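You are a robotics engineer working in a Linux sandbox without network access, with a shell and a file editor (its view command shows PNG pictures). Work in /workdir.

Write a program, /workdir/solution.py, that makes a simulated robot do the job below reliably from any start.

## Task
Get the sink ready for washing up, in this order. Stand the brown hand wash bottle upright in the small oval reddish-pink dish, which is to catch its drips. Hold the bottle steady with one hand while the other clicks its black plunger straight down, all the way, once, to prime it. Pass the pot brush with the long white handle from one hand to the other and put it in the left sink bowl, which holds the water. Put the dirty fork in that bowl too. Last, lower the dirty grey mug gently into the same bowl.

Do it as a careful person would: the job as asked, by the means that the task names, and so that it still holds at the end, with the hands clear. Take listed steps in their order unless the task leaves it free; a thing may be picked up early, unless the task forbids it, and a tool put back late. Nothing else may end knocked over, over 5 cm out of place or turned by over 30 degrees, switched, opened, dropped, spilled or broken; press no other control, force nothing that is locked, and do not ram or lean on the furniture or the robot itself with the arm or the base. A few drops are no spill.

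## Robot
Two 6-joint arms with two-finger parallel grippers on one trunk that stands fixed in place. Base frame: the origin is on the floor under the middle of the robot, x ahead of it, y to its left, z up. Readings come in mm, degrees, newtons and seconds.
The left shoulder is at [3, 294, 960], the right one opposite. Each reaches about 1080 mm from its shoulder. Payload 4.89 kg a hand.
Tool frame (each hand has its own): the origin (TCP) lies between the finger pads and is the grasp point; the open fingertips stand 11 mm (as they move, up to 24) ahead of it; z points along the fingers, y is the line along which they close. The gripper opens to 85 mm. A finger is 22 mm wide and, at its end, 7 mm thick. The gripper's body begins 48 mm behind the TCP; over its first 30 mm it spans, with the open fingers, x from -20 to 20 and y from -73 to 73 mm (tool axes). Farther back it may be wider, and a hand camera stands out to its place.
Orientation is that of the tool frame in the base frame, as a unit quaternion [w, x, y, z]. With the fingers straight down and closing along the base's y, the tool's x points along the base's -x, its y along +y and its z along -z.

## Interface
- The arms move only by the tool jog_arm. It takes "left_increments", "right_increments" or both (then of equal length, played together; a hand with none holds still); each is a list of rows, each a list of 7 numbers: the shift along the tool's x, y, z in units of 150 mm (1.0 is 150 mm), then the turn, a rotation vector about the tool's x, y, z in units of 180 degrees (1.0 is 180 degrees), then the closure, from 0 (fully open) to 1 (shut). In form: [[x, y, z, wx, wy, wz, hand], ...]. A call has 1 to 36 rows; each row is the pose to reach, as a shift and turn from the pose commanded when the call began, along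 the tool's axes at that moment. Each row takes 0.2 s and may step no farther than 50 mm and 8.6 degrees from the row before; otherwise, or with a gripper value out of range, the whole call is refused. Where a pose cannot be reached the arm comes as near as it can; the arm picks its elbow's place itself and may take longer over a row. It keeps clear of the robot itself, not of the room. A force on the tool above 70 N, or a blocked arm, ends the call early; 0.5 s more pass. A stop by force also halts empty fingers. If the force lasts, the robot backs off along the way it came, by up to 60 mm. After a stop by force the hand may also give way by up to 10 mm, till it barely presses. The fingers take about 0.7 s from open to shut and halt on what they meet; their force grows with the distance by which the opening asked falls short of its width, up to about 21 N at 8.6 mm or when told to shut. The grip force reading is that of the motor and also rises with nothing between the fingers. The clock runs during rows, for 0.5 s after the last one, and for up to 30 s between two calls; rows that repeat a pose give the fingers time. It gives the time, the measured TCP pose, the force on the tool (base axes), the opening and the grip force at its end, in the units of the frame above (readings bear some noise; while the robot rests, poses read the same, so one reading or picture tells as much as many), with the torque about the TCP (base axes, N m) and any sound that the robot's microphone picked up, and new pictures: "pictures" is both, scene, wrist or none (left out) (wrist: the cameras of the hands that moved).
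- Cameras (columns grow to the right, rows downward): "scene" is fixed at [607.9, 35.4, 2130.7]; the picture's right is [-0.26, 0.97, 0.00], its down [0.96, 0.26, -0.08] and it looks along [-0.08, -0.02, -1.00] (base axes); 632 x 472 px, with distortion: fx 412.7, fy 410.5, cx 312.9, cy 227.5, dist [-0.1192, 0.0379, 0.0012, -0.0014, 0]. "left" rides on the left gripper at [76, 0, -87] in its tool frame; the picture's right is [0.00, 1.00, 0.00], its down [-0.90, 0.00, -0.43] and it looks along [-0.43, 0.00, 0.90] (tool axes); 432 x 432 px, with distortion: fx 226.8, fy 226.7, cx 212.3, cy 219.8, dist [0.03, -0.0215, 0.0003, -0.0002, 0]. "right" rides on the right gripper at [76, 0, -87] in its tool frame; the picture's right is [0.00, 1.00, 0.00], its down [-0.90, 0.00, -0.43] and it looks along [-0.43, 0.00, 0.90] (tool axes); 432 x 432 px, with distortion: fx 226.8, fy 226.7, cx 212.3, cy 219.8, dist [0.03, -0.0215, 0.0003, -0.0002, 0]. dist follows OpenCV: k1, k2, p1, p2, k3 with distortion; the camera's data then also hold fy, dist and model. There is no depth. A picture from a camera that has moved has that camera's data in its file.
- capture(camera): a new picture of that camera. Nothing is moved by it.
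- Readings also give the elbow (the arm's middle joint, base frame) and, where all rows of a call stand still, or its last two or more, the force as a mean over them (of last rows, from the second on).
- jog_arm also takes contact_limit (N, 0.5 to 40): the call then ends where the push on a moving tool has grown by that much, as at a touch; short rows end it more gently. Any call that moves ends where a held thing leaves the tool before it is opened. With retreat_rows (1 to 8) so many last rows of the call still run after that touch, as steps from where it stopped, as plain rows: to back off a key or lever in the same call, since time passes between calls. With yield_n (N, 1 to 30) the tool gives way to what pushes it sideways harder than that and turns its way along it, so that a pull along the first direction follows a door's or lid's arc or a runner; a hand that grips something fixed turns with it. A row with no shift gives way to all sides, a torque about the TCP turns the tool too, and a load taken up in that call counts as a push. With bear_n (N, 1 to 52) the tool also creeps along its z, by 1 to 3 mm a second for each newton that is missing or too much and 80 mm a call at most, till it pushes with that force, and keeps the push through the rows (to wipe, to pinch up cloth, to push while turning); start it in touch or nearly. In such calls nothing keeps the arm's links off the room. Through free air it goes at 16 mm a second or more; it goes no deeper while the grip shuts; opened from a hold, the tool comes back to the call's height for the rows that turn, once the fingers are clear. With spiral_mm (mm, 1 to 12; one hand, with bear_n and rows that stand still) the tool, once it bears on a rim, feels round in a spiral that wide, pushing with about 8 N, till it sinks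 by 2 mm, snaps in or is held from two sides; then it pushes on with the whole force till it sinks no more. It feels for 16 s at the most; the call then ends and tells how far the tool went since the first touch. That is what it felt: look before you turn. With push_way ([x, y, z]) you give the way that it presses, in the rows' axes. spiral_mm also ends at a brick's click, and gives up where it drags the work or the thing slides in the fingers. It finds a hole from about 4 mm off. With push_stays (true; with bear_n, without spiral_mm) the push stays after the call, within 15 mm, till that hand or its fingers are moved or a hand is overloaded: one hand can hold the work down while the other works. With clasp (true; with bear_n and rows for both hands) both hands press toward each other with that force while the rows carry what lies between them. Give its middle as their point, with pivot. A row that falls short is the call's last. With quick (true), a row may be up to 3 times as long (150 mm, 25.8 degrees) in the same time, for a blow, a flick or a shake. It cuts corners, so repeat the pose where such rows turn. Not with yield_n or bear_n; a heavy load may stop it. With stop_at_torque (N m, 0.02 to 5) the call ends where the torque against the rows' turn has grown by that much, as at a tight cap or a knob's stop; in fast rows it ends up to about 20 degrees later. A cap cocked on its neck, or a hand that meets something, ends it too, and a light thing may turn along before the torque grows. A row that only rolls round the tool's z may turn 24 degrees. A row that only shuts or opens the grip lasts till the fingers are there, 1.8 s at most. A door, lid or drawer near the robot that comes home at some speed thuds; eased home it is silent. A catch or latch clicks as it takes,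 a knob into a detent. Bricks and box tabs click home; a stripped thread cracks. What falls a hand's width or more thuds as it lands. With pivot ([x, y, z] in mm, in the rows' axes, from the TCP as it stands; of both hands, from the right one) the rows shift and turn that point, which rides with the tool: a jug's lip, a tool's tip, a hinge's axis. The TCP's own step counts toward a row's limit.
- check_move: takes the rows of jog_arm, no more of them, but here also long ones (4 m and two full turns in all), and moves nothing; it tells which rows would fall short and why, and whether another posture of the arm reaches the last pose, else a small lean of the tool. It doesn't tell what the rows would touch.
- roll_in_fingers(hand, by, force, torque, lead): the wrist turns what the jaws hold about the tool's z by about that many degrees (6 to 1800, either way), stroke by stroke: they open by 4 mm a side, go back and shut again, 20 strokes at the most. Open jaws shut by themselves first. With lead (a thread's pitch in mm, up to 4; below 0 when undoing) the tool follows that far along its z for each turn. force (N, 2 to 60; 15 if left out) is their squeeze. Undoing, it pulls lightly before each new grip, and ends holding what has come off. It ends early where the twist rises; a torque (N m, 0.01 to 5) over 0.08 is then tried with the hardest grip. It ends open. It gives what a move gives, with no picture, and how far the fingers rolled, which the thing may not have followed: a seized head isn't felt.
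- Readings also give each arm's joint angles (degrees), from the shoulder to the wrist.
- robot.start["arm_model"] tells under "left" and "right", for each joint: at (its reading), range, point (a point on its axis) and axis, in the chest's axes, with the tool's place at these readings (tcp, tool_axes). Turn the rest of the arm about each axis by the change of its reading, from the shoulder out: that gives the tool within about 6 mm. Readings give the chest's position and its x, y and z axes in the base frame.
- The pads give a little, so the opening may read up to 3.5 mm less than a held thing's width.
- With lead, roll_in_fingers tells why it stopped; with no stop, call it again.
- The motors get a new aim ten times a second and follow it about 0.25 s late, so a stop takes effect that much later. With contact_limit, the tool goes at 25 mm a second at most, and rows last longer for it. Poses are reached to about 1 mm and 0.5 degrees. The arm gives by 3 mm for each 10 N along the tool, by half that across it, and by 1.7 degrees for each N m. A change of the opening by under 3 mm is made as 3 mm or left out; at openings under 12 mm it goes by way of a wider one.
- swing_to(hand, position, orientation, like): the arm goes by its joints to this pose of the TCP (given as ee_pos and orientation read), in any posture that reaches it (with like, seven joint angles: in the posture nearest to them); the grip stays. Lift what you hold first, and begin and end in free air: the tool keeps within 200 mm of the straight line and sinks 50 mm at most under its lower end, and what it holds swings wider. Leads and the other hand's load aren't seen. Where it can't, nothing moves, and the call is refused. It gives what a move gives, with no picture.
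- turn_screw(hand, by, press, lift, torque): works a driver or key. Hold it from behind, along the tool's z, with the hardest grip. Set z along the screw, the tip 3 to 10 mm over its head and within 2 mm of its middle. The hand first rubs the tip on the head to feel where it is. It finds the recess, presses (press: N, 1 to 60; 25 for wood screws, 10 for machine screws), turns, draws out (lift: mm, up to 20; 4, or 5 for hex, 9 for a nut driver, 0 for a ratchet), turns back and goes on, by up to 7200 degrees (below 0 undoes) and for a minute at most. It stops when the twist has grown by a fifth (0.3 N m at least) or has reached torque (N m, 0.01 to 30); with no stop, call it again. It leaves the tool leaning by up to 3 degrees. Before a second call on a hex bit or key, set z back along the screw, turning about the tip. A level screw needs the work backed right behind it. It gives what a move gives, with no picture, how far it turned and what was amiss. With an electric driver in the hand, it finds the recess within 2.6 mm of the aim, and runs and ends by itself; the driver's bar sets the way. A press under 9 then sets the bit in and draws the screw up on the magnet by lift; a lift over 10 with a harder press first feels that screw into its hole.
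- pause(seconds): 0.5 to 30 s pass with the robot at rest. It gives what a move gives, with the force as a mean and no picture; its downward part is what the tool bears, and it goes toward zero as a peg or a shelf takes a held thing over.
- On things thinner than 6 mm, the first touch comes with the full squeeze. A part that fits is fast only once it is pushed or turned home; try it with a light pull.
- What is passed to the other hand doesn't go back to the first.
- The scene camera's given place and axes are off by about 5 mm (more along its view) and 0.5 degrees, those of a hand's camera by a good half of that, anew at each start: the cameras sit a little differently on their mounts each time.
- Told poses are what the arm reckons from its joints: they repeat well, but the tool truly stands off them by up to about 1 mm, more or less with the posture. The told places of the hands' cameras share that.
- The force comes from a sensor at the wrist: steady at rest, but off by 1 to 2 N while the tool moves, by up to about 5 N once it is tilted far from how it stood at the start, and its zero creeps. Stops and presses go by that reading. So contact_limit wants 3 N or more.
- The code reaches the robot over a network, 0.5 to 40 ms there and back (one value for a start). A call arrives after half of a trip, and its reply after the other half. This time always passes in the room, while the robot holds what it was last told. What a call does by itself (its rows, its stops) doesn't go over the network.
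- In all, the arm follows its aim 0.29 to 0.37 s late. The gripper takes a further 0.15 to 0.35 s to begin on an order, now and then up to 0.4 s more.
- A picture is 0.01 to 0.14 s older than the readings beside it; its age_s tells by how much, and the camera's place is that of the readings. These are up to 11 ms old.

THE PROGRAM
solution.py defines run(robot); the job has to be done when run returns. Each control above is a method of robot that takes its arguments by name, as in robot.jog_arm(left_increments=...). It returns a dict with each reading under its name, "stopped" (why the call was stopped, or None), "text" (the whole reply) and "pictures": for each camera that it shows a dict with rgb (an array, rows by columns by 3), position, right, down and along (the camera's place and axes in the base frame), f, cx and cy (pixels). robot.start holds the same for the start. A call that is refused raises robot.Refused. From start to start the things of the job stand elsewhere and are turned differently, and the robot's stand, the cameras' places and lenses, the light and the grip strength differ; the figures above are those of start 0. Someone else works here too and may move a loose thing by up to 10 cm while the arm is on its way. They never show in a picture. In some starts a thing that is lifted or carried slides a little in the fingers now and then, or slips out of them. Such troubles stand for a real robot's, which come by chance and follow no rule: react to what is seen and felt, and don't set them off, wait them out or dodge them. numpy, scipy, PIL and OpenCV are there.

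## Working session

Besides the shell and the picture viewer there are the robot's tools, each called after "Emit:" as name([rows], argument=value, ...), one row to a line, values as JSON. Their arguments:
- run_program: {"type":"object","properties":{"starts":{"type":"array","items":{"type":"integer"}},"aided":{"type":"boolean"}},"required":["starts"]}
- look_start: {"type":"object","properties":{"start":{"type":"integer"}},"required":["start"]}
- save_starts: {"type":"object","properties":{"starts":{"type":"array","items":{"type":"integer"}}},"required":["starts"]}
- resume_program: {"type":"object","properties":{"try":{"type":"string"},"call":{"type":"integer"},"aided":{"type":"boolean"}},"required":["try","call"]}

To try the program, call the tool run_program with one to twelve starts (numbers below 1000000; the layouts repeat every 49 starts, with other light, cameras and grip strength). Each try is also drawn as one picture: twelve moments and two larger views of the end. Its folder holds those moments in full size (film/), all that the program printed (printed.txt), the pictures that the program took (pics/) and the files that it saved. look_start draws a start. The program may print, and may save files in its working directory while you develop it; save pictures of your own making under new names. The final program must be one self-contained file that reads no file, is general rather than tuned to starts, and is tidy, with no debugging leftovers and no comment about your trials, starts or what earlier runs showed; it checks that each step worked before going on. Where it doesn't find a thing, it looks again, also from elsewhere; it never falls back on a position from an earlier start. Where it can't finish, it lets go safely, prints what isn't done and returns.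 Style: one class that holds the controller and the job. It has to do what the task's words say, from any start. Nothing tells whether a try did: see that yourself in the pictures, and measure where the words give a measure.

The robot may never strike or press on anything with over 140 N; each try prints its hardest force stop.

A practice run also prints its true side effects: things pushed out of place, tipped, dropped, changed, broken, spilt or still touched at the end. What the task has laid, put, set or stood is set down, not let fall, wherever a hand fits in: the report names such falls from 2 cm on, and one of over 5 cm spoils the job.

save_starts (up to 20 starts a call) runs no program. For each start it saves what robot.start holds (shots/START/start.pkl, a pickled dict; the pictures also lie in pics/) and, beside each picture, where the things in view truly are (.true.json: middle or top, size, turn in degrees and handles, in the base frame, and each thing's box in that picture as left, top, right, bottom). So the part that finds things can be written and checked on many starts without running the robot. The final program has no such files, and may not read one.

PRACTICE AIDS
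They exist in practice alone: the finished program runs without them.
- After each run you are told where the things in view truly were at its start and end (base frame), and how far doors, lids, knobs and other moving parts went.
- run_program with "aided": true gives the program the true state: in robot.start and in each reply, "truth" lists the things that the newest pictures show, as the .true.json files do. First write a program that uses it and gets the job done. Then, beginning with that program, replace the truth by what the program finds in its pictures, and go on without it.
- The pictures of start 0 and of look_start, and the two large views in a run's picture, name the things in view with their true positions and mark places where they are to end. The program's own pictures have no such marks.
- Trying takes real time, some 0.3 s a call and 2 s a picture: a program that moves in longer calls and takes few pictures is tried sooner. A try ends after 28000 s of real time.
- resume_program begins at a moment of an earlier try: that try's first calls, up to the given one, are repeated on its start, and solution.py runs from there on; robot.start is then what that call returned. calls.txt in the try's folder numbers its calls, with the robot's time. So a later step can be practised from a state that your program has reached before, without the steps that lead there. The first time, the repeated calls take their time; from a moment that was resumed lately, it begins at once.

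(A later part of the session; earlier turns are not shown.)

```bash
cd /workdir && cat src/2_vision.py
```

```text
# ------------------------------------------------------------------ vision
# A thing is known by its outline, a table of short pieces. A piece is a bit of an edge, or one flank
# of a cone, whose place then depends on the view. Its cues weigh what the picture shows there: an edge
# of the same direction, and how much lighter, redder and yellower the inside is than the outside. A fifth
# number is what these must earn to speak for the pose. A sum above zero says that the thing is there.

PIECE = np.dtype([("centre", "f4", 3), ("axis", "f4", 3), ("facing", "f4", 3), ("cues", "f4", 5), ("corner", "f4", 2),
                  ("radius", "f4"), ("taper", "f4"), ("side", "f4"), ("probe", "f4"), ("steepest", "f4")])
BLURS = 0.8 * 2.0 ** np.arange(5)  # px
# The search's step and twist, the turn after which a thing looks the same, and how far its height may seem off.
SEARCH_STEPS = {"bottle": (8, 30, 360, 6.0), "dish": (8, 30, 180, 1.0), "brush": (7, 8, 360, 1.0),
                "fork": (6, 6, 360, 1.0), "mug": (7, 20, 360, 1.0)}


def pieces(count, **fields):
    table = np.zeros(count, PIECE)
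    for field, value in {"side": 1, "probe": 3, "steepest": 1e6, **fields}.items():
        table[field] = value
    return table


def edge(corners, spacing, **fields):
    """Pieces along a line of corners that has the inside on its left, seen from above."""
    corners = np.array(corners, float)
    done = np.r_[0, np.cumsum(length(np.diff(corners, axis=0)))]
    marks = np.linspace(0, done[-1], 2 * max(round(done[-1] / spacing), 1) + 1)[1::2]
    behind, ahead = (np.stack([np.interp(marks + d, done, c) for c in corners.T], -1) for d in (-0.5, 0.5))
    return pieces(len(marks), centre=(behind + ahead) / 2, axis=(ahead - behind) / length(ahead - behind)[:, None],
                  **fields)


def hoop(x, y, z, half_x, half_y, spacing, corner=None, near_half=False, **fields):
    """Pieces round a level ellipse or, with a corner radius, a rounded rectangle."""
    unit = ring(1, 1, 0, 72) @ turn("z", 2.5)[:3, :3].T
    size = np.array([half_x, half_y, 0.0])
    points = unit * size if corner is None else unit * corner + np.sign(unit) * (size - corner)
    table = edge(np.vstack([points, points[:1]]) + [x, y, z], spacing, **fields)
    if near_half:
        table["facing"] = np.cross(table["axis"], [0, 0, 1])
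    return table


def cone(start, end, radii, count, **fields):
    """Pieces along both flanks of a cone."""
    share, side = grid((np.arange(count) + 0.5) / count, (1, -1))
    span = np.subtract(end, start)
    return pieces(2 * count, centre=start + share[:, None] * span, axis=span / length(span), side=side,
                  radius=np.interp(share, (0, 1), radii), taper=(radii[0] - radii[1]) / length(span), **fields)


def dish_outline():
    return hoop(0, 0, 18, 54, 40, 9, cues=(55, 0, 50, 0, 45), probe=5)


def bottle_outline():
    return np.concatenate([
        hoop(0, 0, 2, 23.5, 19.5, 12, corner=12, near_half=True, cues=(25, 0, 10, 10, 18)),
        cone((0, 0, 6), (0, 0, 131), (12, 12), 11, corner=(12.5, 8.5), cues=(25, 0, 18, 10, 25), probe=5),
        cone((0, 0, 131), (0, 0, 143), (14.5, 9.5), 2, corner=(10, 7), cues=(38, 0, 20, 10, 30), probe=4, steepest=1),
        cone((0, 0, 143), (0, 0, 155), (16, 8), 2, corner=(2, 2), cues=(38, 0, 20, 10, 30), probe=4, steepest=0.7),
        hoop(0, 0, 155, 12.5, 12.5, 8, near_half=True, cues=(60, 0, 0, 0, 20)),
        cone((0, 0, 156), (0, 0, 187), (12.5, 12.5), 4, cues=(75, -16, 0, 0, 25)),
        hoop(0, 0, 187, 12.5, 12.5, 10, cues=(50, 0, 0, 0, 10)),
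        cone((0, 0, 190), (0, 0, 205), (3, 3), 2, cues=(90, -20, 0, 0, 32), probe=2.5, steepest=0.75),
        hoop(0, 0, 208, 12, 12, 9, near_half=True, cues=(40, 0, 0, 0, 10)),
        cone((0, 0, 208), (0, 0, PUMP_TOP), (12, 12), 1, cues=(120, -25, 0, 0, 50)),
        hoop(0, 0, PUMP_TOP, 12, 12, 9, cues=(45, 0, 0, 0, 12)),
        cone((0, -14, 211.5), (0, -34, 210.5), (2.5, 2.5), 3, cues=(40, -10, 0, 0, 15), probe=2.5)])


def mug_outline():
    handle = [(42, 0, 85), (61, 0, 78), (74, 0, 56), (65, 0, 32), (42, 0, 23)]
    upper = {"cues": (50, 0, 0, -30, 20), "facing": (1, 0, 1), "probe": 4}
    lower = {"cues": (25, -10, 0, -15, 15), "facing": (1, 0, 0.4), "probe": 4}
    return np.concatenate([
        hoop(0, 0, MUG_HEIGHT, 39.5, 39.5, 11, cues=(55, 25, 0, 0, 33), probe=2),
        hoop(0, 0, MUG_HEIGHT, 35.5, 35.5, 11, cues=(35, -25, 10, 20, 21), probe=2),
        cone((0, 0, 5), (0, 0, 90), (39, 39), 5, cues=(35, 0, 0, 0, 20)),
        hoop(0, 0, 2, 38, 38, 14, near_half=True, cues=(20, 0, 0, 0, 12)),
        hoop(0, 0, 10, 34, 34, 16, cues=(15, -10, 0, 0, 9), probe=8),
        *(cone(*handle[i:i + 2], (6.5, 6.5), count, **part)
          for i, (count, part) in enumerate([(3, upper), (2, upper), (2, lower), (1, lower)]))])


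def fork_outline(heights):
    """The outline of a fork whose tail, handle, neck, head and tips lie at the given heights."""
    along, half = np.array([-94, -70, -20, 15, 22, 38, 56]), np.array([5, 5, 3, 2, 3.5, 11, 12.5])
    height = np.interp(np.r_[along, 60, 98], (-94, -70, 15, 58, 98), heights)
    rim = np.c_[along, half, height[:-2]]

    def sides(corners, spacing, cues, probe=2):
        return [edge(line, spacing, cues=cues, probe=probe) for line in (corners * (1, -1, 1), corners[::-1])]

    return np.concatenate([
        hoop(-92, 0, height[0], 5.5, 5.5, 4, cues=(130, 0, 20, 0, 62), probe=2)[2:7],
        *sides(rim[:3], 10, (30, -12, 25, 0, 30)), *sides(rim[2:5], 10, (45, 0, 45, 0, 42)),
        *sides(rim[:4] * (1, 0, 1) + (0, 3, 0), 20, (25, 0, 25, -10, 5), probe=4.5),
        *sides(rim[4:6], 5, (60, 0, 55, 0, 42)), *sides(rim[5:], 10, (40, -25, 50, 0, 55)),
        *(cone((60, 7 * y, height[-2]), (98, 6.3 * y, height[-1]), (1.3, 1.2), 3, cues=(30, 0, 10, 0, 19), probe=1.6)
          for y in (-1.5, -0.5, 0.5, 1.5))])


def brush_outline(bend):
    """The outline of a brush whose handle bows to the left by `bend`."""
    spine = np.c_[(-103, -70, -25, 15, 42, 58), bend * np.array([-0.3, 0, 1, 0.5, 0, -0.3]), np.zeros(6)]
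    radii, fan = (7.5, 9, 6.5, 4, 6.5, 10), ring(1, 1, 0, 18)[np.arange(-4, 5)]
    cues = [(75, 0, 15, -12, 47)] * 2 + [(80, 0, 0, -12, 47)] * 2 + [(70, 0, 0, 45, 34)]
    return np.concatenate([
        hoop(-101, spine[0, 1], 0, 7, 7, 5, cues=(90, 15, 0, 0, 40))[2:7],
        *(cone(*spine[i:i + 2], radii[i:i + 2], count, cues=cues[i]) for i, count in enumerate((3, 4, 4, 3, 2))),
        *(edge((62, 0, 0) + np.outer((20, 40), way), 10, cues=(55, 0, 0, 0, 18)) for way in fan),
        edge((69, 0, 0) + 32 * fan, 10, cues=(0, -50, -15, 15, 31), probe=15)])


def sink_outline():
    """The rim of the sink and of its bowls, the counter's edge and the drains, in the sink frame."""
    deck = [(120, 234), (-222, 234), (-244, 212), (-244, -582), (-222, -604), (60, -604)]
    left = [(140, 190), (-147, 186), (-189, 165), (-204, 120), (-204, -130), (-187, -173), (-147, -191), (130, -191)]
    right = [(130, -207), (-147, -210), (-190, -228), (-207, -270), (-207, -510), (-189, -553), (-147, -572), (130, -570)]
    return np.concatenate([
        edge(np.insert(deck, 2, DECK - 2, 1), 25, cues=(40, 0, 0, -40, 15), probe=8),
        *(edge(np.insert(rim, 2, DECK, 1), 25, cues=(40, 0, 0, 0, 10)) for rim in (left, right)),
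        edge([(-319, 800, COUNTER), (-319, -600, COUNTER)], 50, cues=(40, 30, 0, 0, 15), probe=5),
        *(hoop(x, y, BOWL_FLOOR, 43, 43, 25, cues=(40, 0, 0, 0, 10)) for x, y in ((7, 22), (-22, -401)))])


OUTLINES = {"sink": [sink_outline()], "dish": [dish_outline()], "bottle": [bottle_outline()], "mug": [mug_outline()],
            "fork": [fork_outline((3, 8, 11, 3, 22)), fork_outline((3, 6, 12, 19, 2))],  # face up, face down
            "brush": [brush_outline(bend) for bend in (-3, 0, 3)]}


def prepare(picture, screens):
    """What matching needs of a picture; `screens` are spheres that hide what lies behind them."""
    lens = np.array([[picture["f"], 0, picture["cx"]], [0, picture.get("fy", picture["f"]), picture["cy"]], [0, 0, 1]])
    rgb = cv2.undistort(np.ascontiguousarray(picture["rgb"], np.float32), lens, np.array(picture.get("dist", [0.0] * 5)))
    light = np.log(rgb + 12)
    colour = light @ np.array([[1.6, 12, 5], [1.6, -12, 5], [1.6, 0, -10]], np.float32)
    directions, colours = [], []
    for level, blur in enumerate(BLURS):
        smooth = cv2.GaussianBlur(light, (0, 0), 0.6 * 1.5 ** level) - cv2.GaussianBlur(light, (0, 0), 3 * 1.5 ** level)
        dx, dy = (cv2.Sobel(smooth, -1, *order, scale=1.5 ** level / 8) for order in ((1, 0), (0, 1)))
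        tensor = np.stack([dx * dx - dy * dy, 2 * dx * dy, dx * dx + dy * dy], -2).mean(-1)
        tensor = cv2.GaussianBlur(tensor, (0, 0), 0.8 * blur)
        strongest = cv2.dilate(tensor[..., 2], np.ones((2 * round(2 * blur) + 1,) * 2, np.uint8))
        directions.append(tensor[..., :2] / np.sqrt((tensor[..., 2] + 1e-5) * (strongest + 1.5e-4))[..., None])
        colours.append(cv2.GaussianBlur(colour, (0, 0), 0.6 * blur))
    camera = shift(*picture["position"])
    camera[:3, :3] = Rotation.from_matrix(np.array([picture[a] for a in ("right", "down", "along")]).T).as_matrix()
    hidden = np.full(rgb.shape[:2], np.inf, np.float32)
    centres = apply(np.linalg.inv(camera), screens[:, :3])
    shell = np.vstack([ring(np.cos(a), np.cos(a), np.sin(a), 10) for a in np.linspace(-1.2, 1.2, 5)])
    for i in np.argsort(-centres[:, 2]):
        points = (centres[i] + screens[i, 3] * shell) @ lens.T
        if points[:, 2].min() > 5:
            cv2.fillConvexPoly(hidden, cv2.convexHull((points[:, :2] / points[:, 2:]).astype(np.int32)), centres[i, 2])
    hidden[[0, -1]] = hidden[:, [0, -1]] = 0
    hidden = cv2.erode(hidden, np.ones((7, 7), np.uint8))
    return {"camera": camera, "lens": lens.astype(np.float32), "hidden": hidden,
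            "directions": np.reshape(directions, (-1, 2)), "colours": np.reshape(colours, (-1, 3))}


def trace(outline, poses, view):
    """Pixel places, depths and outward directions of the pieces for each pose, and whether each faces the camera."""
    local = (np.linalg.inv(view["camera"]) @ poses).astype(np.float32)
    turns = np.moveaxis(local[:, :3, :3], 1, 0)
    centre = turns @ outline["centre"].T + local[:, :3, 3].T[..., None]
    axis = turns @ outline["axis"].T
    along = -np.sum(centre * axis, 0)
    toward = -centre - along * axis
    distance = np.sqrt(np.sum(toward ** 2, 0)) + 1e-3
    toward /= distance
    front = (outline["radius"] - outline["taper"] * along) / distance
    across = axis[[1, 2, 0]] * toward[[2, 0, 1]] - axis[[2, 0, 1]] * toward[[1, 2, 0]]
    radial = front * toward + outline["side"] * np.sqrt(np.maximum(1 - front ** 2, 0)) * across
    point = centre + outline["radius"] * radial
    if outline["corner"].any():
        for i in (0, 1):
            way = turns[..., i, None]
            point += way * outline["corner"][:, i] * np.tanh(3 * np.sum(radial * way, 0))
    normal = radial[:2] + outline["taper"] * axis[:2]
    normal /= np.sqrt(np.sum(normal ** 2, 0)) + 1e-6
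    shown = (np.abs(front) < 1) & (point[2] > 20) & (np.sum(centre * (turns @ outline["facing"].T), 0) <= 0)
    shown &= along < outline["steepest"] * distance
    depth = np.maximum(point[2], 20)
    return point[:2] / depth * view["lens"].diagonal()[:2, None, None] + view["lens"][:2, 2, None, None], depth, normal, shown


def cues_at(outline, poses, view, blur):
    """The cues, from -1 to 1, of each piece in a picture blurred by so many mm; zero where it is out of sight."""
    pixel, depth, normal, shown = trace(outline, poses, view)
    height, width = view["hidden"].shape
    scale = view["lens"][0, 0] / depth
    level = np.clip(np.log2(blur * scale / BLURS[0]) + 0.5, 0, len(BLURS) - 1).astype(np.int32) * (height * width)

    def index(outward):
        column, row = (pixel + outward * normal + 0.5).astype(np.int32)
        return np.clip(row, 0, height - 1) * width + np.clip(column, 0, width - 1)

    middle, inner = index(0), index(-np.maximum(outline["probe"] * scale, 1))
    outer = index(np.maximum(np.maximum(outline["probe"], 2 * blur) * scale, 1))
    shown &= depth < np.minimum(view["hidden"].take(inner), view["hidden"].take(outer))
    direction = view["directions"].take(middle + level, 0)
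    along = direction[..., 0] * (normal[0] ** 2 - normal[1] ** 2) + direction[..., 1] * 2 * normal[0] * normal[1]
    step = np.tanh(view["colours"].take(inner + level, 0) - view["colours"].take(outer + level, 0))
    return np.dstack([along, step, np.full_like(along, -min(1.3 / blur, 1) ** 0.75)]) * shown[..., None]


def agreement(outlines, poses, views, blur):
    """For each pose, how much the pictures speak for the best of the outlines."""
    def total(outline, part):
        cues = sum(cues_at(outline, part, view, blur) for view in views)
        return cues.reshape(len(part), -1) @ outline["cues"].ravel() / 100

    parts = np.array_split(poses, len(poses) // 400 + 1)
    return np.concatenate([np.max([total(outline, part) for outline in outlines], 0) for part in parts])


def climb(score, states, spread, blur, random, samples=80):
    """The best state near any of the given ones and its score, by sampling ever closer in ever sharper pictures."""
    covariance = np.tile(np.diag(np.square(spread)), (len(states), 1, 1))
    for blur in np.geomspace(blur, 0.8, 12):
        steps = random.normal(size=(len(states), samples, len(spread))) @ np.swapaxes(np.linalg.cholesky(covariance), 1, 2)
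        values = score((states[:, None] + steps).reshape(-1, len(spread)), blur).reshape(len(states), samples)
        best = np.argsort(-values, 1)[:, :samples // 6]
        elite = np.take_along_axis(steps, best[..., None], 1)
        states = states + elite.mean(1)
        covariance = 0.35 * covariance + 0.65 * np.swapaxes(elite, 1, 2) @ elite / elite.shape[1]
        kept = np.argsort(-np.take_along_axis(values, best, 1).mean(1))[:max(len(states) * 3 // 4, 3)]
        states, covariance = states[kept], covariance[kept]
    values = score(states, blur)
    return states[np.argmax(values)], values.max()


def search(score, states, spacing, blur, random):
    """The best state and its score, climbed to from the highest peaks of a grid of states."""
    values, peaks = score(states, blur), []
    states = states[np.argsort(-values)[:3000]]
    while len(states) and len(peaks) < 24:
        peaks.append(states[0])
        states = states[np.any(np.abs(states - states[0]) > 2.5 * np.array(spacing), 1)]
    return climb(score, np.array(peaks), 0.8 * np.array(spacing), blur, random)


def surface_height(x, y):
    """The height of the bare counter, sink deck or bowl floor; NaN where nothing can lie."""
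    points = np.stack([x, y, np.full_like(x, DECK + 8)], -1)
    inset = np.maximum(bowl_inset(points, "left"), bowl_inset(points, "right"))
    height = np.where(inset > 0, BOWL_FLOOR, np.where((x > -247) & (y > -610) & (y < 237), DECK, COUNTER))
    return np.where((x > COUNTER_EDGE - 10) & (box_distance(points, FURNITURE) > 0), height, np.nan)


def lying(name, states, dish=None):
    """Poses in the sink frame of a thing at rest at (x, y, yaw); the bottle may stand in a dish at (x, y)."""
    x, y, yaw = states.T
    z = surface_height(x, y)
    if name == "brush":
        z = np.where(bowl_inset(states, "left") > 0, WATER, z + 14)
    if name == "bottle" and dish is not None:
        z = z + DISH_FLOOR * (length(states[:, :2] - dish[:2]) < 30)
    return shift(x, y, np.nan_to_num(z, nan=-1e5)) @ turn("z", yaw)


def locate(name, views, sink, middle, reach, random, last=None, dish=None):
    """The pose of a thing at rest within reach of a point of the sink frame, and how well it matches.

    The place and heading (x, y, yaw) at which it was last seen count a little in favour of a pose.
    """
    step, twist, period, give = SEARCH_STEPS[name]
    offsets = np.arange(-reach, reach + 1, step)
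    x, y = grid(middle[0] + offsets, middle[1] + offsets)
    places = np.c_[x, y, 0 * x][np.hypot(x - middle[0], y - middle[1]) <= reach]
    centres = sink @ lying(name, places, dish) @ shift(*MIDDLE[name])
    places = places[np.any([in_frame(place_of(centres), view) for view in views], 0)]
    if not len(places):
        return None, 0.0

    def score(states, blur):
        poses = shift(0, 0, states[:, 3]) @ sink @ lying(name, states[:, :3], dish)
        value = agreement(OUTLINES[name], poses, views, blur) - (states[:, 3] / give) ** 2
        if last is not None:
            value += np.exp(-(length(states[:, :2] - last[:2]) / 15) ** 2)
            value += np.exp(-(wrap(states[:, 2] - last[2], period) / 15) ** 2)
        return value

    states = np.pad((places[:, None] + np.arange(0, period, twist)[:, None] * [0, 0, 1]).reshape(-1, 3), ((0, 0), (0, 1)))
    found = [search(score, states, (step, step, twist, give / 2), 0.55 * step, random)]
    if last is not None:
        found += [climb(score, np.tile(np.r_[last, 0], (3, 1)), (size, size, size, give / 2), size / 2, random)
                  for size in (2.5, 6.0)]
    state, value = max(found, key=lambda pair: pair[1])
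    return sink @ lying(name, state[None, :3], dish)[0], value


def locate_sink(views, random, last=None):
    """The sink frame and how well it matches, near its last pose or anywhere ahead of the robot."""
    def placed(states):
        return shift(states[:, 0], states[:, 1], 0) @ turn("z", states[:, 2])

    def score(states, blur):
        return agreement(OUTLINES["sink"], placed(states), views, blur)

    if last is None:
        states = np.transpose(grid(np.arange(450, 950, 14), np.arange(-900, 700, 14), np.arange(-12, 13, 4)))
        state, value = search(score, states, (14, 14, 4), 9.0, random)
    else:
        state, value = climb(score, flat(last)[None], (4, 4, 0.5), 3.0, random)
    return placed(state[None])[0], value


def in_frame(points, view):
    """Whether points lie in a picture or just outside it."""
    x, y, z = (apply(np.linalg.inv(view["camera"]), points) @ view["lens"].T).T
    height, width = view["hidden"].shape
    return (z > 20) & (np.abs(x / z / width - 0.5) < 0.6) & (np.abs(y / z / height - 0.5) < 0.6)


def mount_error(picture, tool, opening, random):
    """How far a hand's camera sits off its told place, in the tool frame, judged by the open finger pads."""
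    half, rubber, thick, tip, heel = 11.0, 1.0, 6.0, 10.0, -28.0
    face = [(-half, 0, heel + 8), (-half, 0, tip), (half, 0, tip)]
    flank = [(half, rubber, tip), (half, rubber, heel), (half, thick, heel), (half, thick, tip), (half, rubber, tip)]
    lines = np.array([*zip(face, face[1:]), *zip(flank, flank[1:])]) + (0, opening / 2, 0)
    outline = np.concatenate([edge(line * (1, side, 1), min(length(line[1] - line[0]) / 4, 4), cues=(30, 0, 0, 0, 0))
                              for line in lines for side in (1, -1)])
    views, offsets = [prepare(picture, np.zeros((0, 4)))], np.arange(-9, 9.1, 1.5)

    def score(states, blur):
        return agreement([outline], tool @ shift(*-states.T), views, blur / 2) - np.sum(states ** 2, 1) / 100

    return search(score, np.transpose(grid(offsets, offsets, offsets)), (1.5, 1.5, 1.5), 2.0, random)
```

```bash
cd /workdir && sed -n 1,360p src/3_job.py
```

```text
# ------------------------------------------------------------------ the job

TRIES = 6
STANDOFF, HOVER = 85.0, 45.0
FROM_ABOVE, FROM_THE_SIDE = (90, 75, 60), (35, 50, 20)  # dips of a camera's view, the best first
SURE_MATCH, FAIR_MATCH = 5.0, 2.0
LOOK_FIRST = {"mug": (-200, 610), "dish": (-250, 350), "bottle": (240, 170), "fork": (-270, -250), "brush": (-12, -420)}
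GRIP_OPENING = {"bottle": 44.0, "brush": 40.0, "fork": 36.0, "mug": 32.0}
HELD_WIDTH = {"bottle": (19.0, 30.0), "brush": (4.0, 24.0), "fork": (1.5, 16.0), "mug": (1.0, 9.0)}
TAIL, WAIST = -78.0, -4.0  # where the two hands hold the brush's handle


def grips(name):
    """Tool poses in the frame of a thing that take hold of it, and how awkward each is."""
    if name == "bottle":
        heading, dip, roll = grid(np.arange(0, 360, 7.5), (4, 12, 20), (0, 180))
        return shift(0, 0, COLLAR - 1) @ pointing(heading, dip, roll) @ shift(0, 0, -8), roll / 360
    if name == "mug":
        round_rim, lean, side = grid(np.arange(60, 301, 15), (-20, 0, 20), (-90, 90))
        return (turn("z", round_rim) @ shift(MUG_WALL, 0, MUG_HEIGHT - 3) @ pointing(side, 90 + lean),
                np.abs(lean) / 15)
    if name == "fork":
        lean, side = grid((-24, -12, 0, 12, 24), (0, 180))
        return shift(-22, 0, 1.5) @ pointing(side, 90 + lean) @ shift(0, 0, -24.3), np.abs(lean) / 8
    return handle_grips(WAIST, 180, 12, (-16, -8, 0, 8, 16), (-8, 0, 8, 16))


def handle_grips(along, side, ahead, rolls, leans):
    """Grips from above on the brush's handle, rolled round it and leaning along it."""
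    roll, lean = grid(rolls, leans)
    poses = shift(along, 0, 0) @ turn("x", roll) @ turn("y", lean) @ pointing(side, 90) @ shift(0, 0, -ahead)
    return poses, np.abs(roll) / 30 + np.abs(lean) / 40


class SinkJob:
    """The controller of both arms and the steps of the job."""

    def __init__(self, robot):
        self.robot = robot
        self.reading = robot.start
        self.random = np.random.default_rng(0)
        self.opening = dict.fromkeys(HANDS, OPEN)  # as last asked for
        self.load = dict.fromkeys(HANDS)           # name of the held thing and its pose in the tool frame
        self.things = {}                           # poses of the things that lie or stand somewhere
        self.booked = {}                           # poses that are kept free for things yet to come
        self.unseen = []                           # boxes to keep out of until they have been looked into
        self.mount = {}                            # how far each hand's camera sits off its told place
        self.rest = {}
        self.sink = np.eye(4)
        self.taker = None                          # the hand that the brush has been passed to
        self.failures = 0                          # of the step in hand

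    # ---- readings

    def pose(self, hand):
        pose = shift(*self.reading[hand + "_ee_pos"])
        pose[:3, :3] = Rotation.from_quat(np.roll(self.reading[hand + "_orientation"], -1)).as_matrix()
        return pose

    def joints(self, hand):
        return np.delete(self.reading[hand + "_joint angles"], 2)

    def width(self, hand):
        return self.reading[hand + "_width"]

    def force(self, hand):
        return np.array(self.reading[hand + "_contact_force"], float)

    def in_sink_frame(self, points):
        return apply(np.linalg.inv(self.sink), points)

    # ---- clearance and the choice of poses

    def riders(self, opening, load):
        """Spheres round a gripper and what it holds, in the tool frame."""
        spheres = gripper_spheres(opening)
        return np.vstack([spheres, carried(load[1], BULK[load[0]])]) if load else spheres

    def bulk(self, hand, tool=None, opening=None):
        """Spheres round an arm, where it stands or with the tool at the given pose."""
        tool, links = arm_frames(hand, self.joints(hand) if tool is None else arm_joints(hand, tool))
        riders = self.riders(self.width(hand), self.load[hand]) if opening is None else gripper_spheres(opening)
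        return np.concatenate([links, carried(tool, riders)], -2)

    def gaps(self, hand, joints, opening, load=None, spare=(), partner=None):
        """Room round each sphere of an arm, its gripper and its load; things named in `spare` do not count."""
        tool, links = arm_frames(hand, joints)
        body = np.concatenate([links[..., 2:, :], carried(tool, self.riders(opening, load))], -2)
        points, local = body[..., :3], self.in_sink_frame(body[..., :3])
        others = [carried(pose, BULK[name]) for name, pose in self.things.items() if name not in spare]
        room = np.minimum(np.minimum(kitchen_distance(local), box_distance(local, self.unseen)), box_distance(points, STAND))
        room = np.minimum(room, sphere_distance(points, self.bulk(OTHER[hand]) if partner is None else partner))
        if others:
            room = np.minimum(room, sphere_distance(points, np.vstack(others)))
        room[..., 19:] = np.minimum(room[..., 19:], sphere_distance(points[..., 19:, :], links[..., :15, :]) + 10)
        return room - body[..., 3]

    def strain(self, hand, tools, opening, load=None, spare=(), partner=None, resting=False):
        """A cost for tool poses that grows near obstacles and joint limits; infinite where they cannot be taken."""
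        joints = arm_joints(hand, tools)
        slack = posture_slack(joints)
        cost = np.full(slack.shape, np.inf)
        able = slack > 1
        if able.any():
            gaps = self.gaps(hand, joints[able], opening, load, spare, partner)
            if resting:
                gaps[:, -len(BULK[load[0]]):] += 12
            crowding = np.exp(-np.maximum(gaps, -20) / 12)
            total = 8 * crowding[:, :22].max(1) + 3 * np.sqrt(np.sum(crowding[:, 22:] ** 2, 1))
            cost[able] = np.where(gaps.min(1) > -2.5, total + 4 * np.exp(-slack[able] / 8), np.inf)
        return cost

    def rest_bulk(self, hand):
        return self.bulk(hand, self.rest[hand], OPEN)

    def effort(self, hand, tools):
        """A small cost for the way to these poses, with a share of chance so that a failed choice is not repeated."""
        way = np.nan_to_num(length((arm_joints(hand, tools) - self.joints(hand)) * JOINT_LEVER))
        return way / 1500 + self.random.uniform(0, self.failures, way.shape)

    # ---- motion

    def play(self, hand, poses, **options):
        """Run the tool through the poses, one a row. Tells whether nothing stopped it."""
        base = self.pose(hand)
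        for part in np.array_split(poses, (len(poses) + 35) // 36):
            steps = np.linalg.inv(base) @ part
            rows = np.c_[place_of(steps) / 150, Rotation.from_matrix(steps[:, :3, :3]).as_rotvec() / np.pi,
                         np.full(len(part), 1 - self.opening[hand] / OPEN)]
            self.reading = self.robot.jog_arm(**{hand + "_increments": rows.tolist()}, **options)
            if self.reading["stopped"] or apart(self.pose(hand), part[-1])[0] > 25:
                return False
            base = part[-1]
        return True

    def follow(self, hand, way, pace, **options):
        """Go along a fine chain of poses, at most `pace` mm a row."""
        return self.play(hand, paced(way, pace, arm_joints(hand, way)), **options)

    def line(self, hand, goal, pace=20.0, **options):
        """Go straight to a pose."""
        return self.follow(hand, blend(self.pose(hand), goal, [0, 1]), pace, **options)

    def feel(self, hand, goal, limit=4.0, pace=4.0):
        """Go slowly toward a pose and stop at a touch. Tells whether it got there untouched."""
        return self.line(hand, goal, pace, contact_limit=limit)

    def set_fingers(self, hand, opening):
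        if opening != self.opening[hand]:
            self.opening[hand] = opening
            self.play(hand, self.pose(hand)[None].repeat(2, 0))

    def route(self, hand, goal, margin):
        """A fine chain of tool poses on a clear way to the goal, or None.

        An empty hand is led by its joints. A loaded one is led through space, so that it turns about the
        vertical and its load stays over the counter.
        """
        start, load = self.pose(hand), self.load[hand]
        if load:
            change = goal[:3, :3] @ start[:3, :3].T
            twist = np.degrees(np.arctan2(change[1, 0] - change[0, 1], change[0, 0] + change[1, 1]))
            tilted = turn("z", -twist) @ goal
            wound = (arm_joints(hand, goal) - self.joints(hand)) @ [-1, 0, 0, 0, 0, 1] * SIDE[hand]
            twist += 360 * np.round((wound - twist) / 360) * (abs(start[2, 2]) > 0.8)
            scale = np.array([1, 1, 1, 3.5, 3.5 * apart(start, tilted)[1] + 1])
            ends = np.array([np.r_[place_of(start), 0, 0], np.r_[place_of(goal), twist, 1]]) * scale
            spread = np.array([110, 110, 110, 130, 0])

            def posture(states):
                x, y, z, yaw, share = (states / scale).T
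                tools = turn("z", yaw) @ blend(start, tilted, share)
                tools[:, :3, 3] = np.c_[x, y, z]
                return arm_joints(hand, tools)
        else:
            ends = np.array([arm_joints(hand, start), arm_joints(hand, goal)]) * JOINT_LEVER
            spread = np.array([170, 170, 170, 120, 90, 40])

            def posture(states):
                return states / JOINT_LEVER

        def room(joints):
            gaps = self.gaps(hand, np.nan_to_num(joints), self.width(hand), load)
            inland = np.full(len(joints), 999.0)
            if load:
                middle = apply(arm_frames(hand, np.nan_to_num(joints))[0] @ load[1], np.array([MIDDLE[load[0]]]))
                inland = self.in_sink_frame(middle)[:, 0, 0] - COUNTER_EDGE - 30
            return np.c_[gaps, inland, 5 * posture_slack(joints)]

        at_ends = room(posture(ends)) - 1

        def clear(states):
            near_ends = at_ends + 0.15 * np.maximum(length(states[:, None] - ends) - 10, 0)[..., None]
            return np.all(room(posture(states)) >= np.minimum(margin, near_ends.min(1)), 1)

        def draw(count):
            between = ends[0] + self.random.uniform(-0.1, 1.1) * (ends[1] - ends[0])
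            return between + self.random.normal(0, spread) * min(0.6 + count / 60, 2.5)

        way = connect(ends[0], ends[1], clear, draw)
        if way is None:
            return None
        states = np.vstack([np.linspace(a, b, int(length(b - a) / 6) + 2)[1:] for a, b in zip(way, way[1:])])
        return np.concatenate([[start], arm_frames(hand, posture(states))[0]])

    def travel(self, hand, goal):
        """Go to a pose round all obstacles. Tells whether it got there, with its load if it has one."""
        def arrived():
            distance, angle = apart(self.pose(hand), goal)
            return distance < 12 and angle < 3

        for margin in (30, 20, 12, 12):
            way = None if arrived() else self.route(hand, goal, margin)
            if way is None:
                continue
            self.play(hand, np.concatenate([paced(way, 28 if self.load[hand] else 44, arm_joints(hand, way)), [goal]]))
            if self.load[hand] and not self.holds(hand):
                return False
            if self.reading["stopped"]:
                behind = way[:np.argmin(np.add(*apart(way, self.pose(hand)))) + 1][:-16:-1]
                self.follow(hand, np.concatenate([[self.pose(hand)], behind]), 15)
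                return False
        return arrived()

    def park(self, hand):
        if not self.travel(hand, self.rest[hand]):
            raise RuntimeError(f"the {hand} arm found no way back to its side")

    def back_off(self, hand, distance=STANDOFF):
        """Draw the hand back along its fingers."""
        self.line(hand, self.pose(hand) @ shift(0, 0, -distance), 12)

    def holds(self, hand):
        """Whether the fingers are still shut on their load; if not, the load is struck off."""
        name, in_tool = self.load[hand]
        low, high = HELD_WIDTH[name]
        if not low <= self.width(hand) <= high:
            self.things[name], self.load[hand] = self.pose(hand) @ in_tool, None
        return self.load[hand] is not None

    # ---- looking

    def view(self, camera, screens=()):
        """A new picture, ready for matching; the arms and the given spheres hide what lies behind them."""
        picture = dict(self.robot.capture(camera=camera)["pictures"][camera])
        if camera in HANDS:
            picture["position"] = picture["position"] + self.pose(camera)[:3, :3] @ self.mount[camera]
        return prepare(picture, np.vstack([self.bulk(hand) for hand in HANDS] + list(screens)))

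    def look_at(self, hand, point, dips=FROM_ABOVE):
        """Bring a hand's camera to face a point with nothing in between. Tells whether that could be done."""
        heading, dip, roll, distance = grid(np.arange(0, 360, 20), dips, (0, 180), (300, 375))
        camera = shift(*point) @ pointing(heading, dip, roll) @ shift(0, 0, -distance) @ turn("z", 90)
        tools = camera @ turn("x", -12) @ np.linalg.inv(CAMERA_MOUNT)
        sight = np.linspace(point, place_of(camera), 9, axis=1)[:, 2:]
        free = np.minimum(kitchen_distance(self.in_sink_frame(sight)),
                          sphere_distance(sight, self.bulk(OTHER[hand], opening=self.width(OTHER[hand]))))
        cost = self.strain(hand, tools, self.width(hand)) + self.effort(hand, tools) + distance / 150
        cost += np.abs(dip - dips[0]) / 30 + 4 * np.exp(-np.maximum(free.min(1), -20) / 20)
        return any(self.travel(hand, tools[i]) for i in np.argsort(cost)[:3] if np.isfinite(cost[i]))

    def last_place(self, name):
        """The x, y and heading in the sink frame at which a thing was last seen, or None."""
        return flat(np.linalg.inv(self.sink) @ self.things[name]) if name in self.things else None

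    def spot(self, name, hand, around=None):
        """Seek a thing in a new picture, near its last place or widely round another. Tells whether it is there."""
        hiding = [carried(self.things["bottle"], BULK["bottle"])] if name == "dish" and "bottle" in self.things else []
        last = self.last_place(name)
        middle, reach = (last, 120) if around is None else (around, 220)
        pose, match = locate(name, [self.view(hand, hiding)], self.sink, middle, reach, self.random, last,
                             self.last_place("dish"))
        stayed = pose is not None and last is not None and apart(pose, self.things[name])[0] < 12
        if match < (FAIR_MATCH if stayed else SURE_MATCH):
            return False
        if stayed and around is None and name in ("bottle", "mug"):  # from close by, their heading hardly shows
            pose[:3, :3] = self.things[name][:3, :3]
        self.things[name] = pose
        return True

    def search_for(self, name):
        """Look where a thing was last seen, then ever farther from there. Gives the hand that sees it, or None."""
        first = self.last_place(name)[:2] if name in self.things else np.array(LOOK_FIRST[name], float)
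        places = np.transpose(grid((-250, -10, 230), np.arange(-650, 1100, 240)))
        places = places[np.isfinite(surface_height(*places.T))]
        for x, y in [first, *places[np.argsort(length(places - first))]]:
            height = np.nan_to_num(surface_height(x, y), nan=COUNTER) + MIDDLE[name][2]
            point = place_of(self.sink @ shift(x, y, height))
            for hand in HANDS if point[1] > 0 else HANDS[::-1]:
                self.park(OTHER[hand])
                dips = FROM_THE_SIDE if name == "bottle" and height > COUNTER else FROM_ABOVE
                if self.look_at(hand, point, dips) and self.spot(name, hand, (x, y)):
                    return hand
        self.things.pop(name, None)
        return None

    def find(self, name):
        hand = self.search_for(name)
        if hand is None:
            raise RuntimeError(f"the {name} is nowhere to be seen")
        return hand

    def find_sink(self):
        for _ in range(3):
            views = [self.view(camera) for camera in (*HANDS, "scene")]
            self.sink, match = locate_sink(views, self.random)
            if match > 30:
                closer, match = locate_sink(views[:2], self.random, self.sink)
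                self.sink = closer if match > 15 else self.sink
                return
            for hand in HANDS:
                self.line(hand, shift(-20, 70 * SIDE[hand], 30) @ self.pose(hand))
        raise RuntimeError("the sink is nowhere to be seen")

    def check_cameras(self):
        for hand in HANDS:
            offset, match = mount_error(self.robot.start["pictures"][hand], self.pose(hand), self.width(hand), self.random)
            self.mount[hand] = offset * (match > SURE_MATCH)

    def survey(self):
        """Find the sink, a resting pose for each arm at its own side, and the things of the job."""
        self.check_cameras()
        self.find_sink()
        for hand in HANDS:
            x, y, z = grid((250, 330), (480, 560, 640), (1280, 1380))
            tools = shift(x, SIDE[hand] * y, z) @ pointing(0, 90)
            self.rest[hand] = tools[np.argmin(self.strain(hand, tools, OPEN) + (640 - y) / 400 + z / 1000)]
        self.unseen = [(COUNTER_EDGE + 15, WALL, -900, 1330, COUNTER, COUNTER + MUG_HEIGHT)]
        for name in ("mug", "dish", "bottle", "fork"):
            self.search_for(name)
        self.unseen = []

    # ---- taking hold and setting down

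    def berths(self, name, aside=False):
        """Poses in which a thing may be set down, at its goal or aside on the counter, and how poor each is."""
        if aside:
            x, y, yaw = grid(np.arange(-260, 200, 50), np.arange(-600, 1100, 60), np.arange(0, 360, 30))
            poses = lying(name, np.c_[x, y, yaw])
            x, y = carried(poses, BULK[name]).T[:2]
            cost = np.where(np.all((surface_height(x, y) >= COUNTER) & (x > COUNTER_EDGE + 30), 0),
                            np.abs((self.sink @ poses)[:, 1, 3]) / 60, np.inf)
        elif name == "bottle":
            twist = np.arange(0, 360, 7.5)
            return (self.things["dish"] @ shift(0, 0, DISH_FLOOR) @ turn("z", twist),
                    (np.abs(wrap(twist, 180)) / 25) ** 1.5)
        else:
            steps = np.arange(-110, 111, 22)
            x, y, yaw, slant = grid(steps, steps, np.arange(0, 360, 15), (0, 12, 24, 36) if name == "brush" else 0)
            afloat = np.maximum(WATER - 4, BOWL_FLOOR + 22 + 90 * np.sin(np.radians(slant)))
            poses = shift(x, y, afloat if name == "brush" else BOWL_FLOOR) @ turn("z", yaw) @ turn("y", slant)
            x, y, _, radius = carried(poses, BULK[name]).T
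            inside = np.min(np.minimum(130 - np.abs(x), 145 - np.abs(y)) - radius, 0)
            cost = 2 * np.exp(-inside / 14) + slant / 5
        poses, cost = poses[cost < 18], cost[cost < 18]
        taken = [carried(np.linalg.inv(self.sink) @ pose, BULK[other])
                 for other, pose in [*self.things.items(), *self.booked.items()] if other != name]
        taken = np.vstack(taken + [DRAIN] * (name != "brush")) * (1, 1, 0, 1)
```

```bash
cd /workdir && sed -n 361,700p src/3_job.py
```

```text
        body = carried(poses, BULK[name])
        room = np.min(sphere_distance(body[..., :3] * (1, 1, 0), taken) - body[..., 3], 1)
        return self.sink @ poses, cost + 4 * np.exp(-np.maximum(room, -30) / 14)

    def best_berth(self, hand, load, berths, shunned=()):
        """The tool pose that best sets a load down in one of the berths, unlike the shunned ones, and its cost."""
        name, in_tool = load
        tools = berths[0] @ np.linalg.inv(in_tool)
        opening, spare, partner = GRIP_OPENING[name], self.spared(name), self.rest_bulk(OTHER[hand])
        cost = berths[1] + self.effort(hand, tools)
        for distance, angle in (apart(tools, tool) for tool in shunned):
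            cost = cost + 4 * (distance < 50) + 8 * (angle < 25)

        def strain(part):
            total = self.strain(hand, tools[part], opening, load, spare, partner, resting=True)
            able = np.isfinite(total)
            for clear in (shift(0, 0, HOVER) @ tools[part][able], tools[part][able] @ shift(0, 0, -STANDOFF)):
                total[able] += self.strain(hand, clear, opening, None, spare, partner) / 2
            return total

        best, total = cheapest(cost, strain, 150)
        return (None, total) if best is None else (tools[best], total)

    @staticmethod
    def spared(name):
        """The things that are no obstacle while this one is handled."""
        return ("bottle", "dish") if name == "bottle" else (name,)

    def berth_cost(self, name, aside=False):
        """A function of a hand and its grip that tells how well the thing could then be set down."""
        berths = self.berths(name, aside)
        return lambda hand, hold: self.best_berth(hand, (name, np.linalg.inv(hold)), berths)[1]

    def best_grip(self, name, hands, onward):
        """The hand and the grip that suit both the thing's place and the `onward` cost of what follows."""
        holds, awkward = grips(name)
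        tools, spare = self.things[name] @ holds, self.spared(name)
        cost = np.concatenate([awkward + self.effort(hand, tools) + sum(
            weight * self.strain(hand, tools @ shift(0, 0, -back), GRIP_OPENING[name], None, spare,
                                 self.rest_bulk(OTHER[hand]))
            for back, weight in ((0, 1.0), (STANDOFF / 2, 0.5), (STANDOFF, 0.5))) for hand in hands])
        choices = [(hand, hold) for hand in hands for hold in holds]
        cost[np.argsort(cost)[40:]] = np.inf
        best, _ = cheapest(cost, lambda part: onward(*choices[part[0]]))
        return (None, None) if best is None else choices[best]

    def grasp(self, name, hand, hold):
        """Shut a hand on a thing, looking again on the last stretch. Tells whether it holds it."""
        if hand is None:
            raise RuntimeError(f"no hand can get at the {name}")
        planned = self.things[name]

        def still_there():
            return self.spot(name, hand) and max(np.divide(apart(planned, self.things[name]), (18, 12))) < 1

        self.park(OTHER[hand])
        self.set_fingers(hand, GRIP_OPENING[name])
        if not self.travel(hand, planned @ hold @ shift(0, 0, -STANDOFF)):
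            return False
        for back in (0.45 * STANDOFF, 0.0):
            if not still_there():
                break
            untouched = self.feel(hand, self.things[name] @ hold @ shift(0, 0, -back), limit=6)
        else:
            if still_there() and apart(self.pose(hand), self.things[name] @ hold)[0] < 9:
                if not untouched:
                    self.back_off(hand, 1.5)
                self.set_fingers(hand, 0.0)
                self.load[hand] = name, np.linalg.inv(self.pose(hand)) @ self.things.pop(name)
                if self.holds(hand):
                    return True
                self.set_fingers(hand, GRIP_OPENING[name])
        self.back_off(hand, STANDOFF + place_of(np.linalg.inv(planned @ hold) @ self.pose(hand))[2])
        return False

    def lift(self, name, hand, hold):
        """Take hold of a thing and lift it. Tells whether it came along."""
        if self.grasp(name, hand, hold):
            self.line(hand, shift(0, 0, 14) @ self.pose(hand), 5)
            if self.holds(hand):
                self.back_off(hand, 50)
        return bool(self.load[hand]) and self.holds(hand)

    def put_down(self, hand, aside=False):
        """Carry the load to a berth and let go of it there. Tells whether it did; if not, the load has slipped out."""
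        name, shunned = self.load[hand][0], []
        while self.load[hand]:
            self.park(OTHER[hand])
            goal, _ = self.best_berth(hand, self.load[hand], self.berths(name, aside), shunned)
            if goal is None or len(shunned) == TRIES:
                raise RuntimeError(f"there is no place within reach for the {name}")
            if self.travel(hand, shift(0, 0, HOVER) @ goal):
                if self.lower(hand, goal, 9 + 3 * len(shunned), name == "bottle" and not aside):
                    self.release(hand)
                    return True
                self.line(hand, shift(0, 0, place_of(goal - self.pose(hand))[2] + HOVER) @ self.pose(hand), 8)
            shunned.append(goal)
        return False

    def lower(self, hand, goal, leeway, into_dish):
        """Lower the load till it rests, at most `leeway` above its berth. The other hand watches the dish."""
        def dish_offset():
            if not (watched and self.spot("dish", OTHER[hand])):
                return np.zeros(3)
            return place_of(self.things["dish"] - self.pose(hand) @ self.load[hand][1]) * (1, 1, 0)

        watched = into_dish and self.look_at(OTHER[hand], place_of(self.things["dish"]) + [0, 0, 50], FROM_THE_SIDE)
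        for height in (HOVER - 10, 20)[:1 + watched]:
            offset = dish_offset()
            if length(offset) > 20:
                return False
            goal = shift(*offset) @ goal
            self.line(hand, shift(0, 0, height) @ goal, 5)
        afloat = self.load[hand][0] == "brush" and place_of(goal)[2] < COUNTER
        for _ in range(2):
            self.feel(hand, shift(0, 0, 0 if afloat else -12) @ goal, pace=3)
            if not self.holds(hand):
                return False
            if place_of(self.pose(hand) - goal)[2] < 4:
                break
        return place_of(self.pose(hand) - goal)[2] < leeway and length(dish_offset()) < 15

    def release(self, hand):
        name, in_tool = self.load[hand]
        self.things[name], self.load[hand] = self.pose(hand) @ in_tool, None
        self.set_fingers(hand, GRIP_OPENING[name])
        self.back_off(hand)

    def move(self, name, hands=HANDS, aside=False):
        """Find a thing, take it to its berth and set it down. Gives the hand that did it, or None."""
        self.find(name)
        hand, hold = self.best_grip(name, hands, self.berth_cost(name, aside))
        return hand if self.lift(name, hand, hold) and self.put_down(hand, aside) else None

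    # ---- the steps

    def bottle_in_dish(self):
        if not self.spot("dish", self.find("bottle")):
            self.find("dish")
        return length(place_of(self.things["bottle"] - self.things["dish"])[:2]) < 18

    def stand_bottle(self):
        self.find("dish")
        return bool(self.move("bottle")) and self.bottle_in_dish()

    def keep_bottle_standing(self):
        return self.bottle_in_dish() or self.stand_bottle()

    def presses(self, holder, hold, bottle):
        """Tool poses of the other hand with its shut fingertips on the plunger, and their cost."""
        heading, dip = grid(np.arange(0, 360, 15), (90, 80, 70))
        tools = shift(*place_of(bottle @ shift(0, 0, PUMP_TOP))) @ pointing(heading, dip) @ shift(0, 0, -fingertip(0))
        partner = self.bulk(holder, bottle @ hold, 26.0)
        cost = (90 - dip) / 5 + sum(self.strain(OTHER[holder], shift(0, 0, rise) @ tools, 0.0, None, ("bottle",), partner)
                                    for rise in (-PUMP_STROKE, 50))
        return tools, cost

    def press(self, holder):
        """Push the plunger of the held bottle down with the other hand. Tells whether it stopped at the stroke's end."""
        presser, in_tool = OTHER[holder], self.load[holder][1]
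        tools, cost = self.presses(holder, np.linalg.inv(in_tool), self.pose(holder) @ in_tool)
        touch = tools[np.argmin(cost + self.effort(presser, tools))]
        self.set_fingers(presser, 0.0)
        if not self.travel(presser, shift(0, 0, 50) @ touch):
            return False
        self.line(presser, shift(0, 0, 3) @ touch, 6)
        idle = self.force(presser)
        self.play(presser, self.pose(presser)[None].repeat(15, 0), bear_n=26, push_way=(-self.pose(presser)[2, :3]).tolist())
        depth, push = place_of(touch - self.pose(presser))[2], (self.force(presser) - idle)[2]
        self.line(presser, shift(0, 0, 50) @ touch, 8)
        return -3 < depth - PUMP_STROKE < 8 and push > 18

    def prime_pump(self):
        if not self.keep_bottle_standing():
            return False
        bottle = self.things["bottle"]
        holder, hold = self.best_grip("bottle", HANDS, lambda hand, hold: self.presses(hand, hold, bottle)[1].min())
        if not self.grasp("bottle", holder, hold):
            return False
        try:
            pressed = self.press(holder)
            self.park(OTHER[holder])
        finally:
            self.release(holder)
        return pressed

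    def tail_grips(self, taker):
        """The grips with which a hand may take the brush over, and their cost up to its berth."""
        holds, awkward = handle_grips(TAIL, 0, 5, (-15, 0, 15), (-10, -22, -34, -46, -58))
        onward = self.berth_cost("brush")
        return holds, awkward + [onward(taker, hold) for hold in holds]

    def best_meeting(self, giver, in_tool, holds, onward):
        """The cost of the best way to pass the brush on, the brush's pose for it and the taker's grip."""
        taker = OTHER[giver]
        middle = np.clip(self.in_sink_frame(np.zeros((1, 3)))[0, 1], -60, 400)
        x, y, z, yaw = grid((-190, -110), middle + np.array([-90, 0, 90]), (1000, 1110), np.arange(0, 360, 20))
        brushes = self.sink @ shift(x, y, z) @ turn("z", yaw)
        tools = brushes @ np.linalg.inv(in_tool)
        cost = self.strain(giver, tools, 15.0, ("brush", in_tool), ("brush",), self.rest_bulk(taker)) + z / 100 - 10
        cost += self.random.uniform(0, self.failures, len(cost))

        def taking(i):
            partner = np.vstack([self.bulk(giver, tools[i], 15.0), carried(brushes[i], BULK["brush"][-2:])])
            return onward + sum(self.strain(taker, brushes[i] @ holds @ shift(0, 0, -back), GRIP_OPENING["brush"],
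                                            None, ("brush",), partner) for back in (0, STANDOFF))

        best, total = cheapest(cost + onward.min(), lambda part: taking(part[0]).min() - onward.min())
        return (total, None, None) if best is None else (total, brushes[best], holds[np.argmin(taking(best))])

    def pass_brush(self, giver):
        """Hand the brush over in the air. Tells whether the other hand has it; if not, it has slipped out."""
        taker, in_tool = OTHER[giver], self.load[giver][1]
        self.set_fingers(taker, GRIP_OPENING["brush"])
        for _ in range(TRIES):
            self.park(taker)
            _, brush, hold = self.best_meeting(giver, in_tool, *self.tail_grips(taker))
            if brush is None:
                break
            met = (self.travel(giver, brush @ np.linalg.inv(in_tool))
                   and self.travel(taker, brush @ hold @ shift(0, 0, -STANDOFF)))
            if not (self.load[giver] and self.holds(giver)):
                return False
            if met and self.take_over(taker, hold):
                self.taker, self.load[giver] = taker, None
                self.set_fingers(giver, GRIP_OPENING["brush"])
                self.back_off(giver)
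                self.park(giver)
                return self.holds(taker)
            self.failures += 1
        raise RuntimeError("the other hand got no hold on the brush")

    def take_over(self, taker, hold):
        """Shut a hand on the brush that the other one holds out, or draw back if it is not between the fingers."""
        brush = self.pose(OTHER[taker]) @ self.load[OTHER[taker]][1]
        self.feel(taker, brush @ hold, limit=6)
        if apart(self.pose(taker), brush @ hold)[0] < 8:
            self.set_fingers(taker, 0.0)
            if HELD_WIDTH["brush"][0] < self.width(taker) < HELD_WIDTH["brush"][1]:
                self.load[taker] = "brush", np.linalg.inv(self.pose(taker)) @ brush
                return True
            self.set_fingers(taker, GRIP_OPENING["brush"])
        self.line(taker, brush @ hold @ shift(0, 0, -STANDOFF), 12)
        return False

    def book_mug_berth(self):
        """Keep the best place for the mug free of the brush and the fork."""
        if "mug" in self.things:
            hand, hold = self.best_grip("mug", HANDS, self.berth_cost("mug"))
            if hand:
                in_tool = np.linalg.inv(hold)
                self.booked["mug"] = self.best_berth(hand, ("mug", in_tool), self.berths("mug"))[0] @ in_tool

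    def move_brush(self):
        if self.taker:  # it slipped out after the pass, and must not go back to the first hand
            return self.put_in_bowl("brush", [self.taker])
        self.book_mug_berth()
        self.find("brush")
        takes = {hand: self.tail_grips(OTHER[hand]) for hand in HANDS}
        giver, hold = self.best_grip("brush", HANDS,
                                     lambda hand, hold: self.best_meeting(hand, np.linalg.inv(hold), *takes[hand])[0])
        if giver is None:  # only the hand that must take it over gets at it: that one first lays it out for the other
            self.move("brush", aside=True)
            return False
        return (self.lift("brush", giver, hold) and self.pass_brush(giver) and self.put_down(self.taker)
                and self.in_bowl("brush", self.taker))

    def put_in_bowl(self, name, hands=HANDS):
        hand = self.move(name, hands)
        return bool(hand) and self.in_bowl(name, hand)

    def in_bowl(self, name, hand):
        """Look into the left bowl to see how its contents have settled. Tells whether the thing is among them."""
        def inside(thing):
            return thing in self.things and bowl_inset(self.last_place(thing), "left") > 0

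        if self.look_at(hand, place_of(self.sink) + [0, 0, WATER]):
            for thing in filter(inside, ("brush", "fork", "mug")):
                self.spot(thing, hand)
        return inside(name)

    def let_go(self):
        """Set down whatever is still held, on the counter or else on what lies below it."""
        for hand in HANDS:
            with contextlib.suppress(RuntimeError):
                if self.load[hand]:
                    self.put_down(hand, aside=True)
            if self.load[hand]:
                self.feel(hand, shift(0, 0, BOWL_FLOOR - place_of(self.pose(hand))[2]) @ self.pose(hand))
                self.release(hand)

    def run(self):
        steps = [("stand the bottle in the dish", self.stand_bottle),
                 ("prime the pump", self.prime_pump),
                 ("pass the brush into the left bowl", self.move_brush),
                 ("put the fork into the left bowl", lambda: self.put_in_bowl("fork")),
                 ("lower the mug into the left bowl", lambda: self.put_in_bowl("mug")),
                 ("see that the bottle still stands in the dish", self.keep_bottle_standing)]
        try:
            self.survey()
            while steps:
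                if steps[0][1]():
                    print("Done:", steps.pop(0)[0])
                    self.failures = 0
                elif self.failures < TRIES:
                    self.failures += 1
                else:
                    raise RuntimeError("try after try has failed")
            for hand in HANDS:
                self.park(hand)
        except (RuntimeError, self.robot.Refused) as trouble:
            print(f"Stopped: {trouble}.")
            print("Not done:", "; ".join(words for words, _ in steps) or "clearing the hands away")
            self.let_go()


def run(robot):
    SinkJob(robot).run()
```

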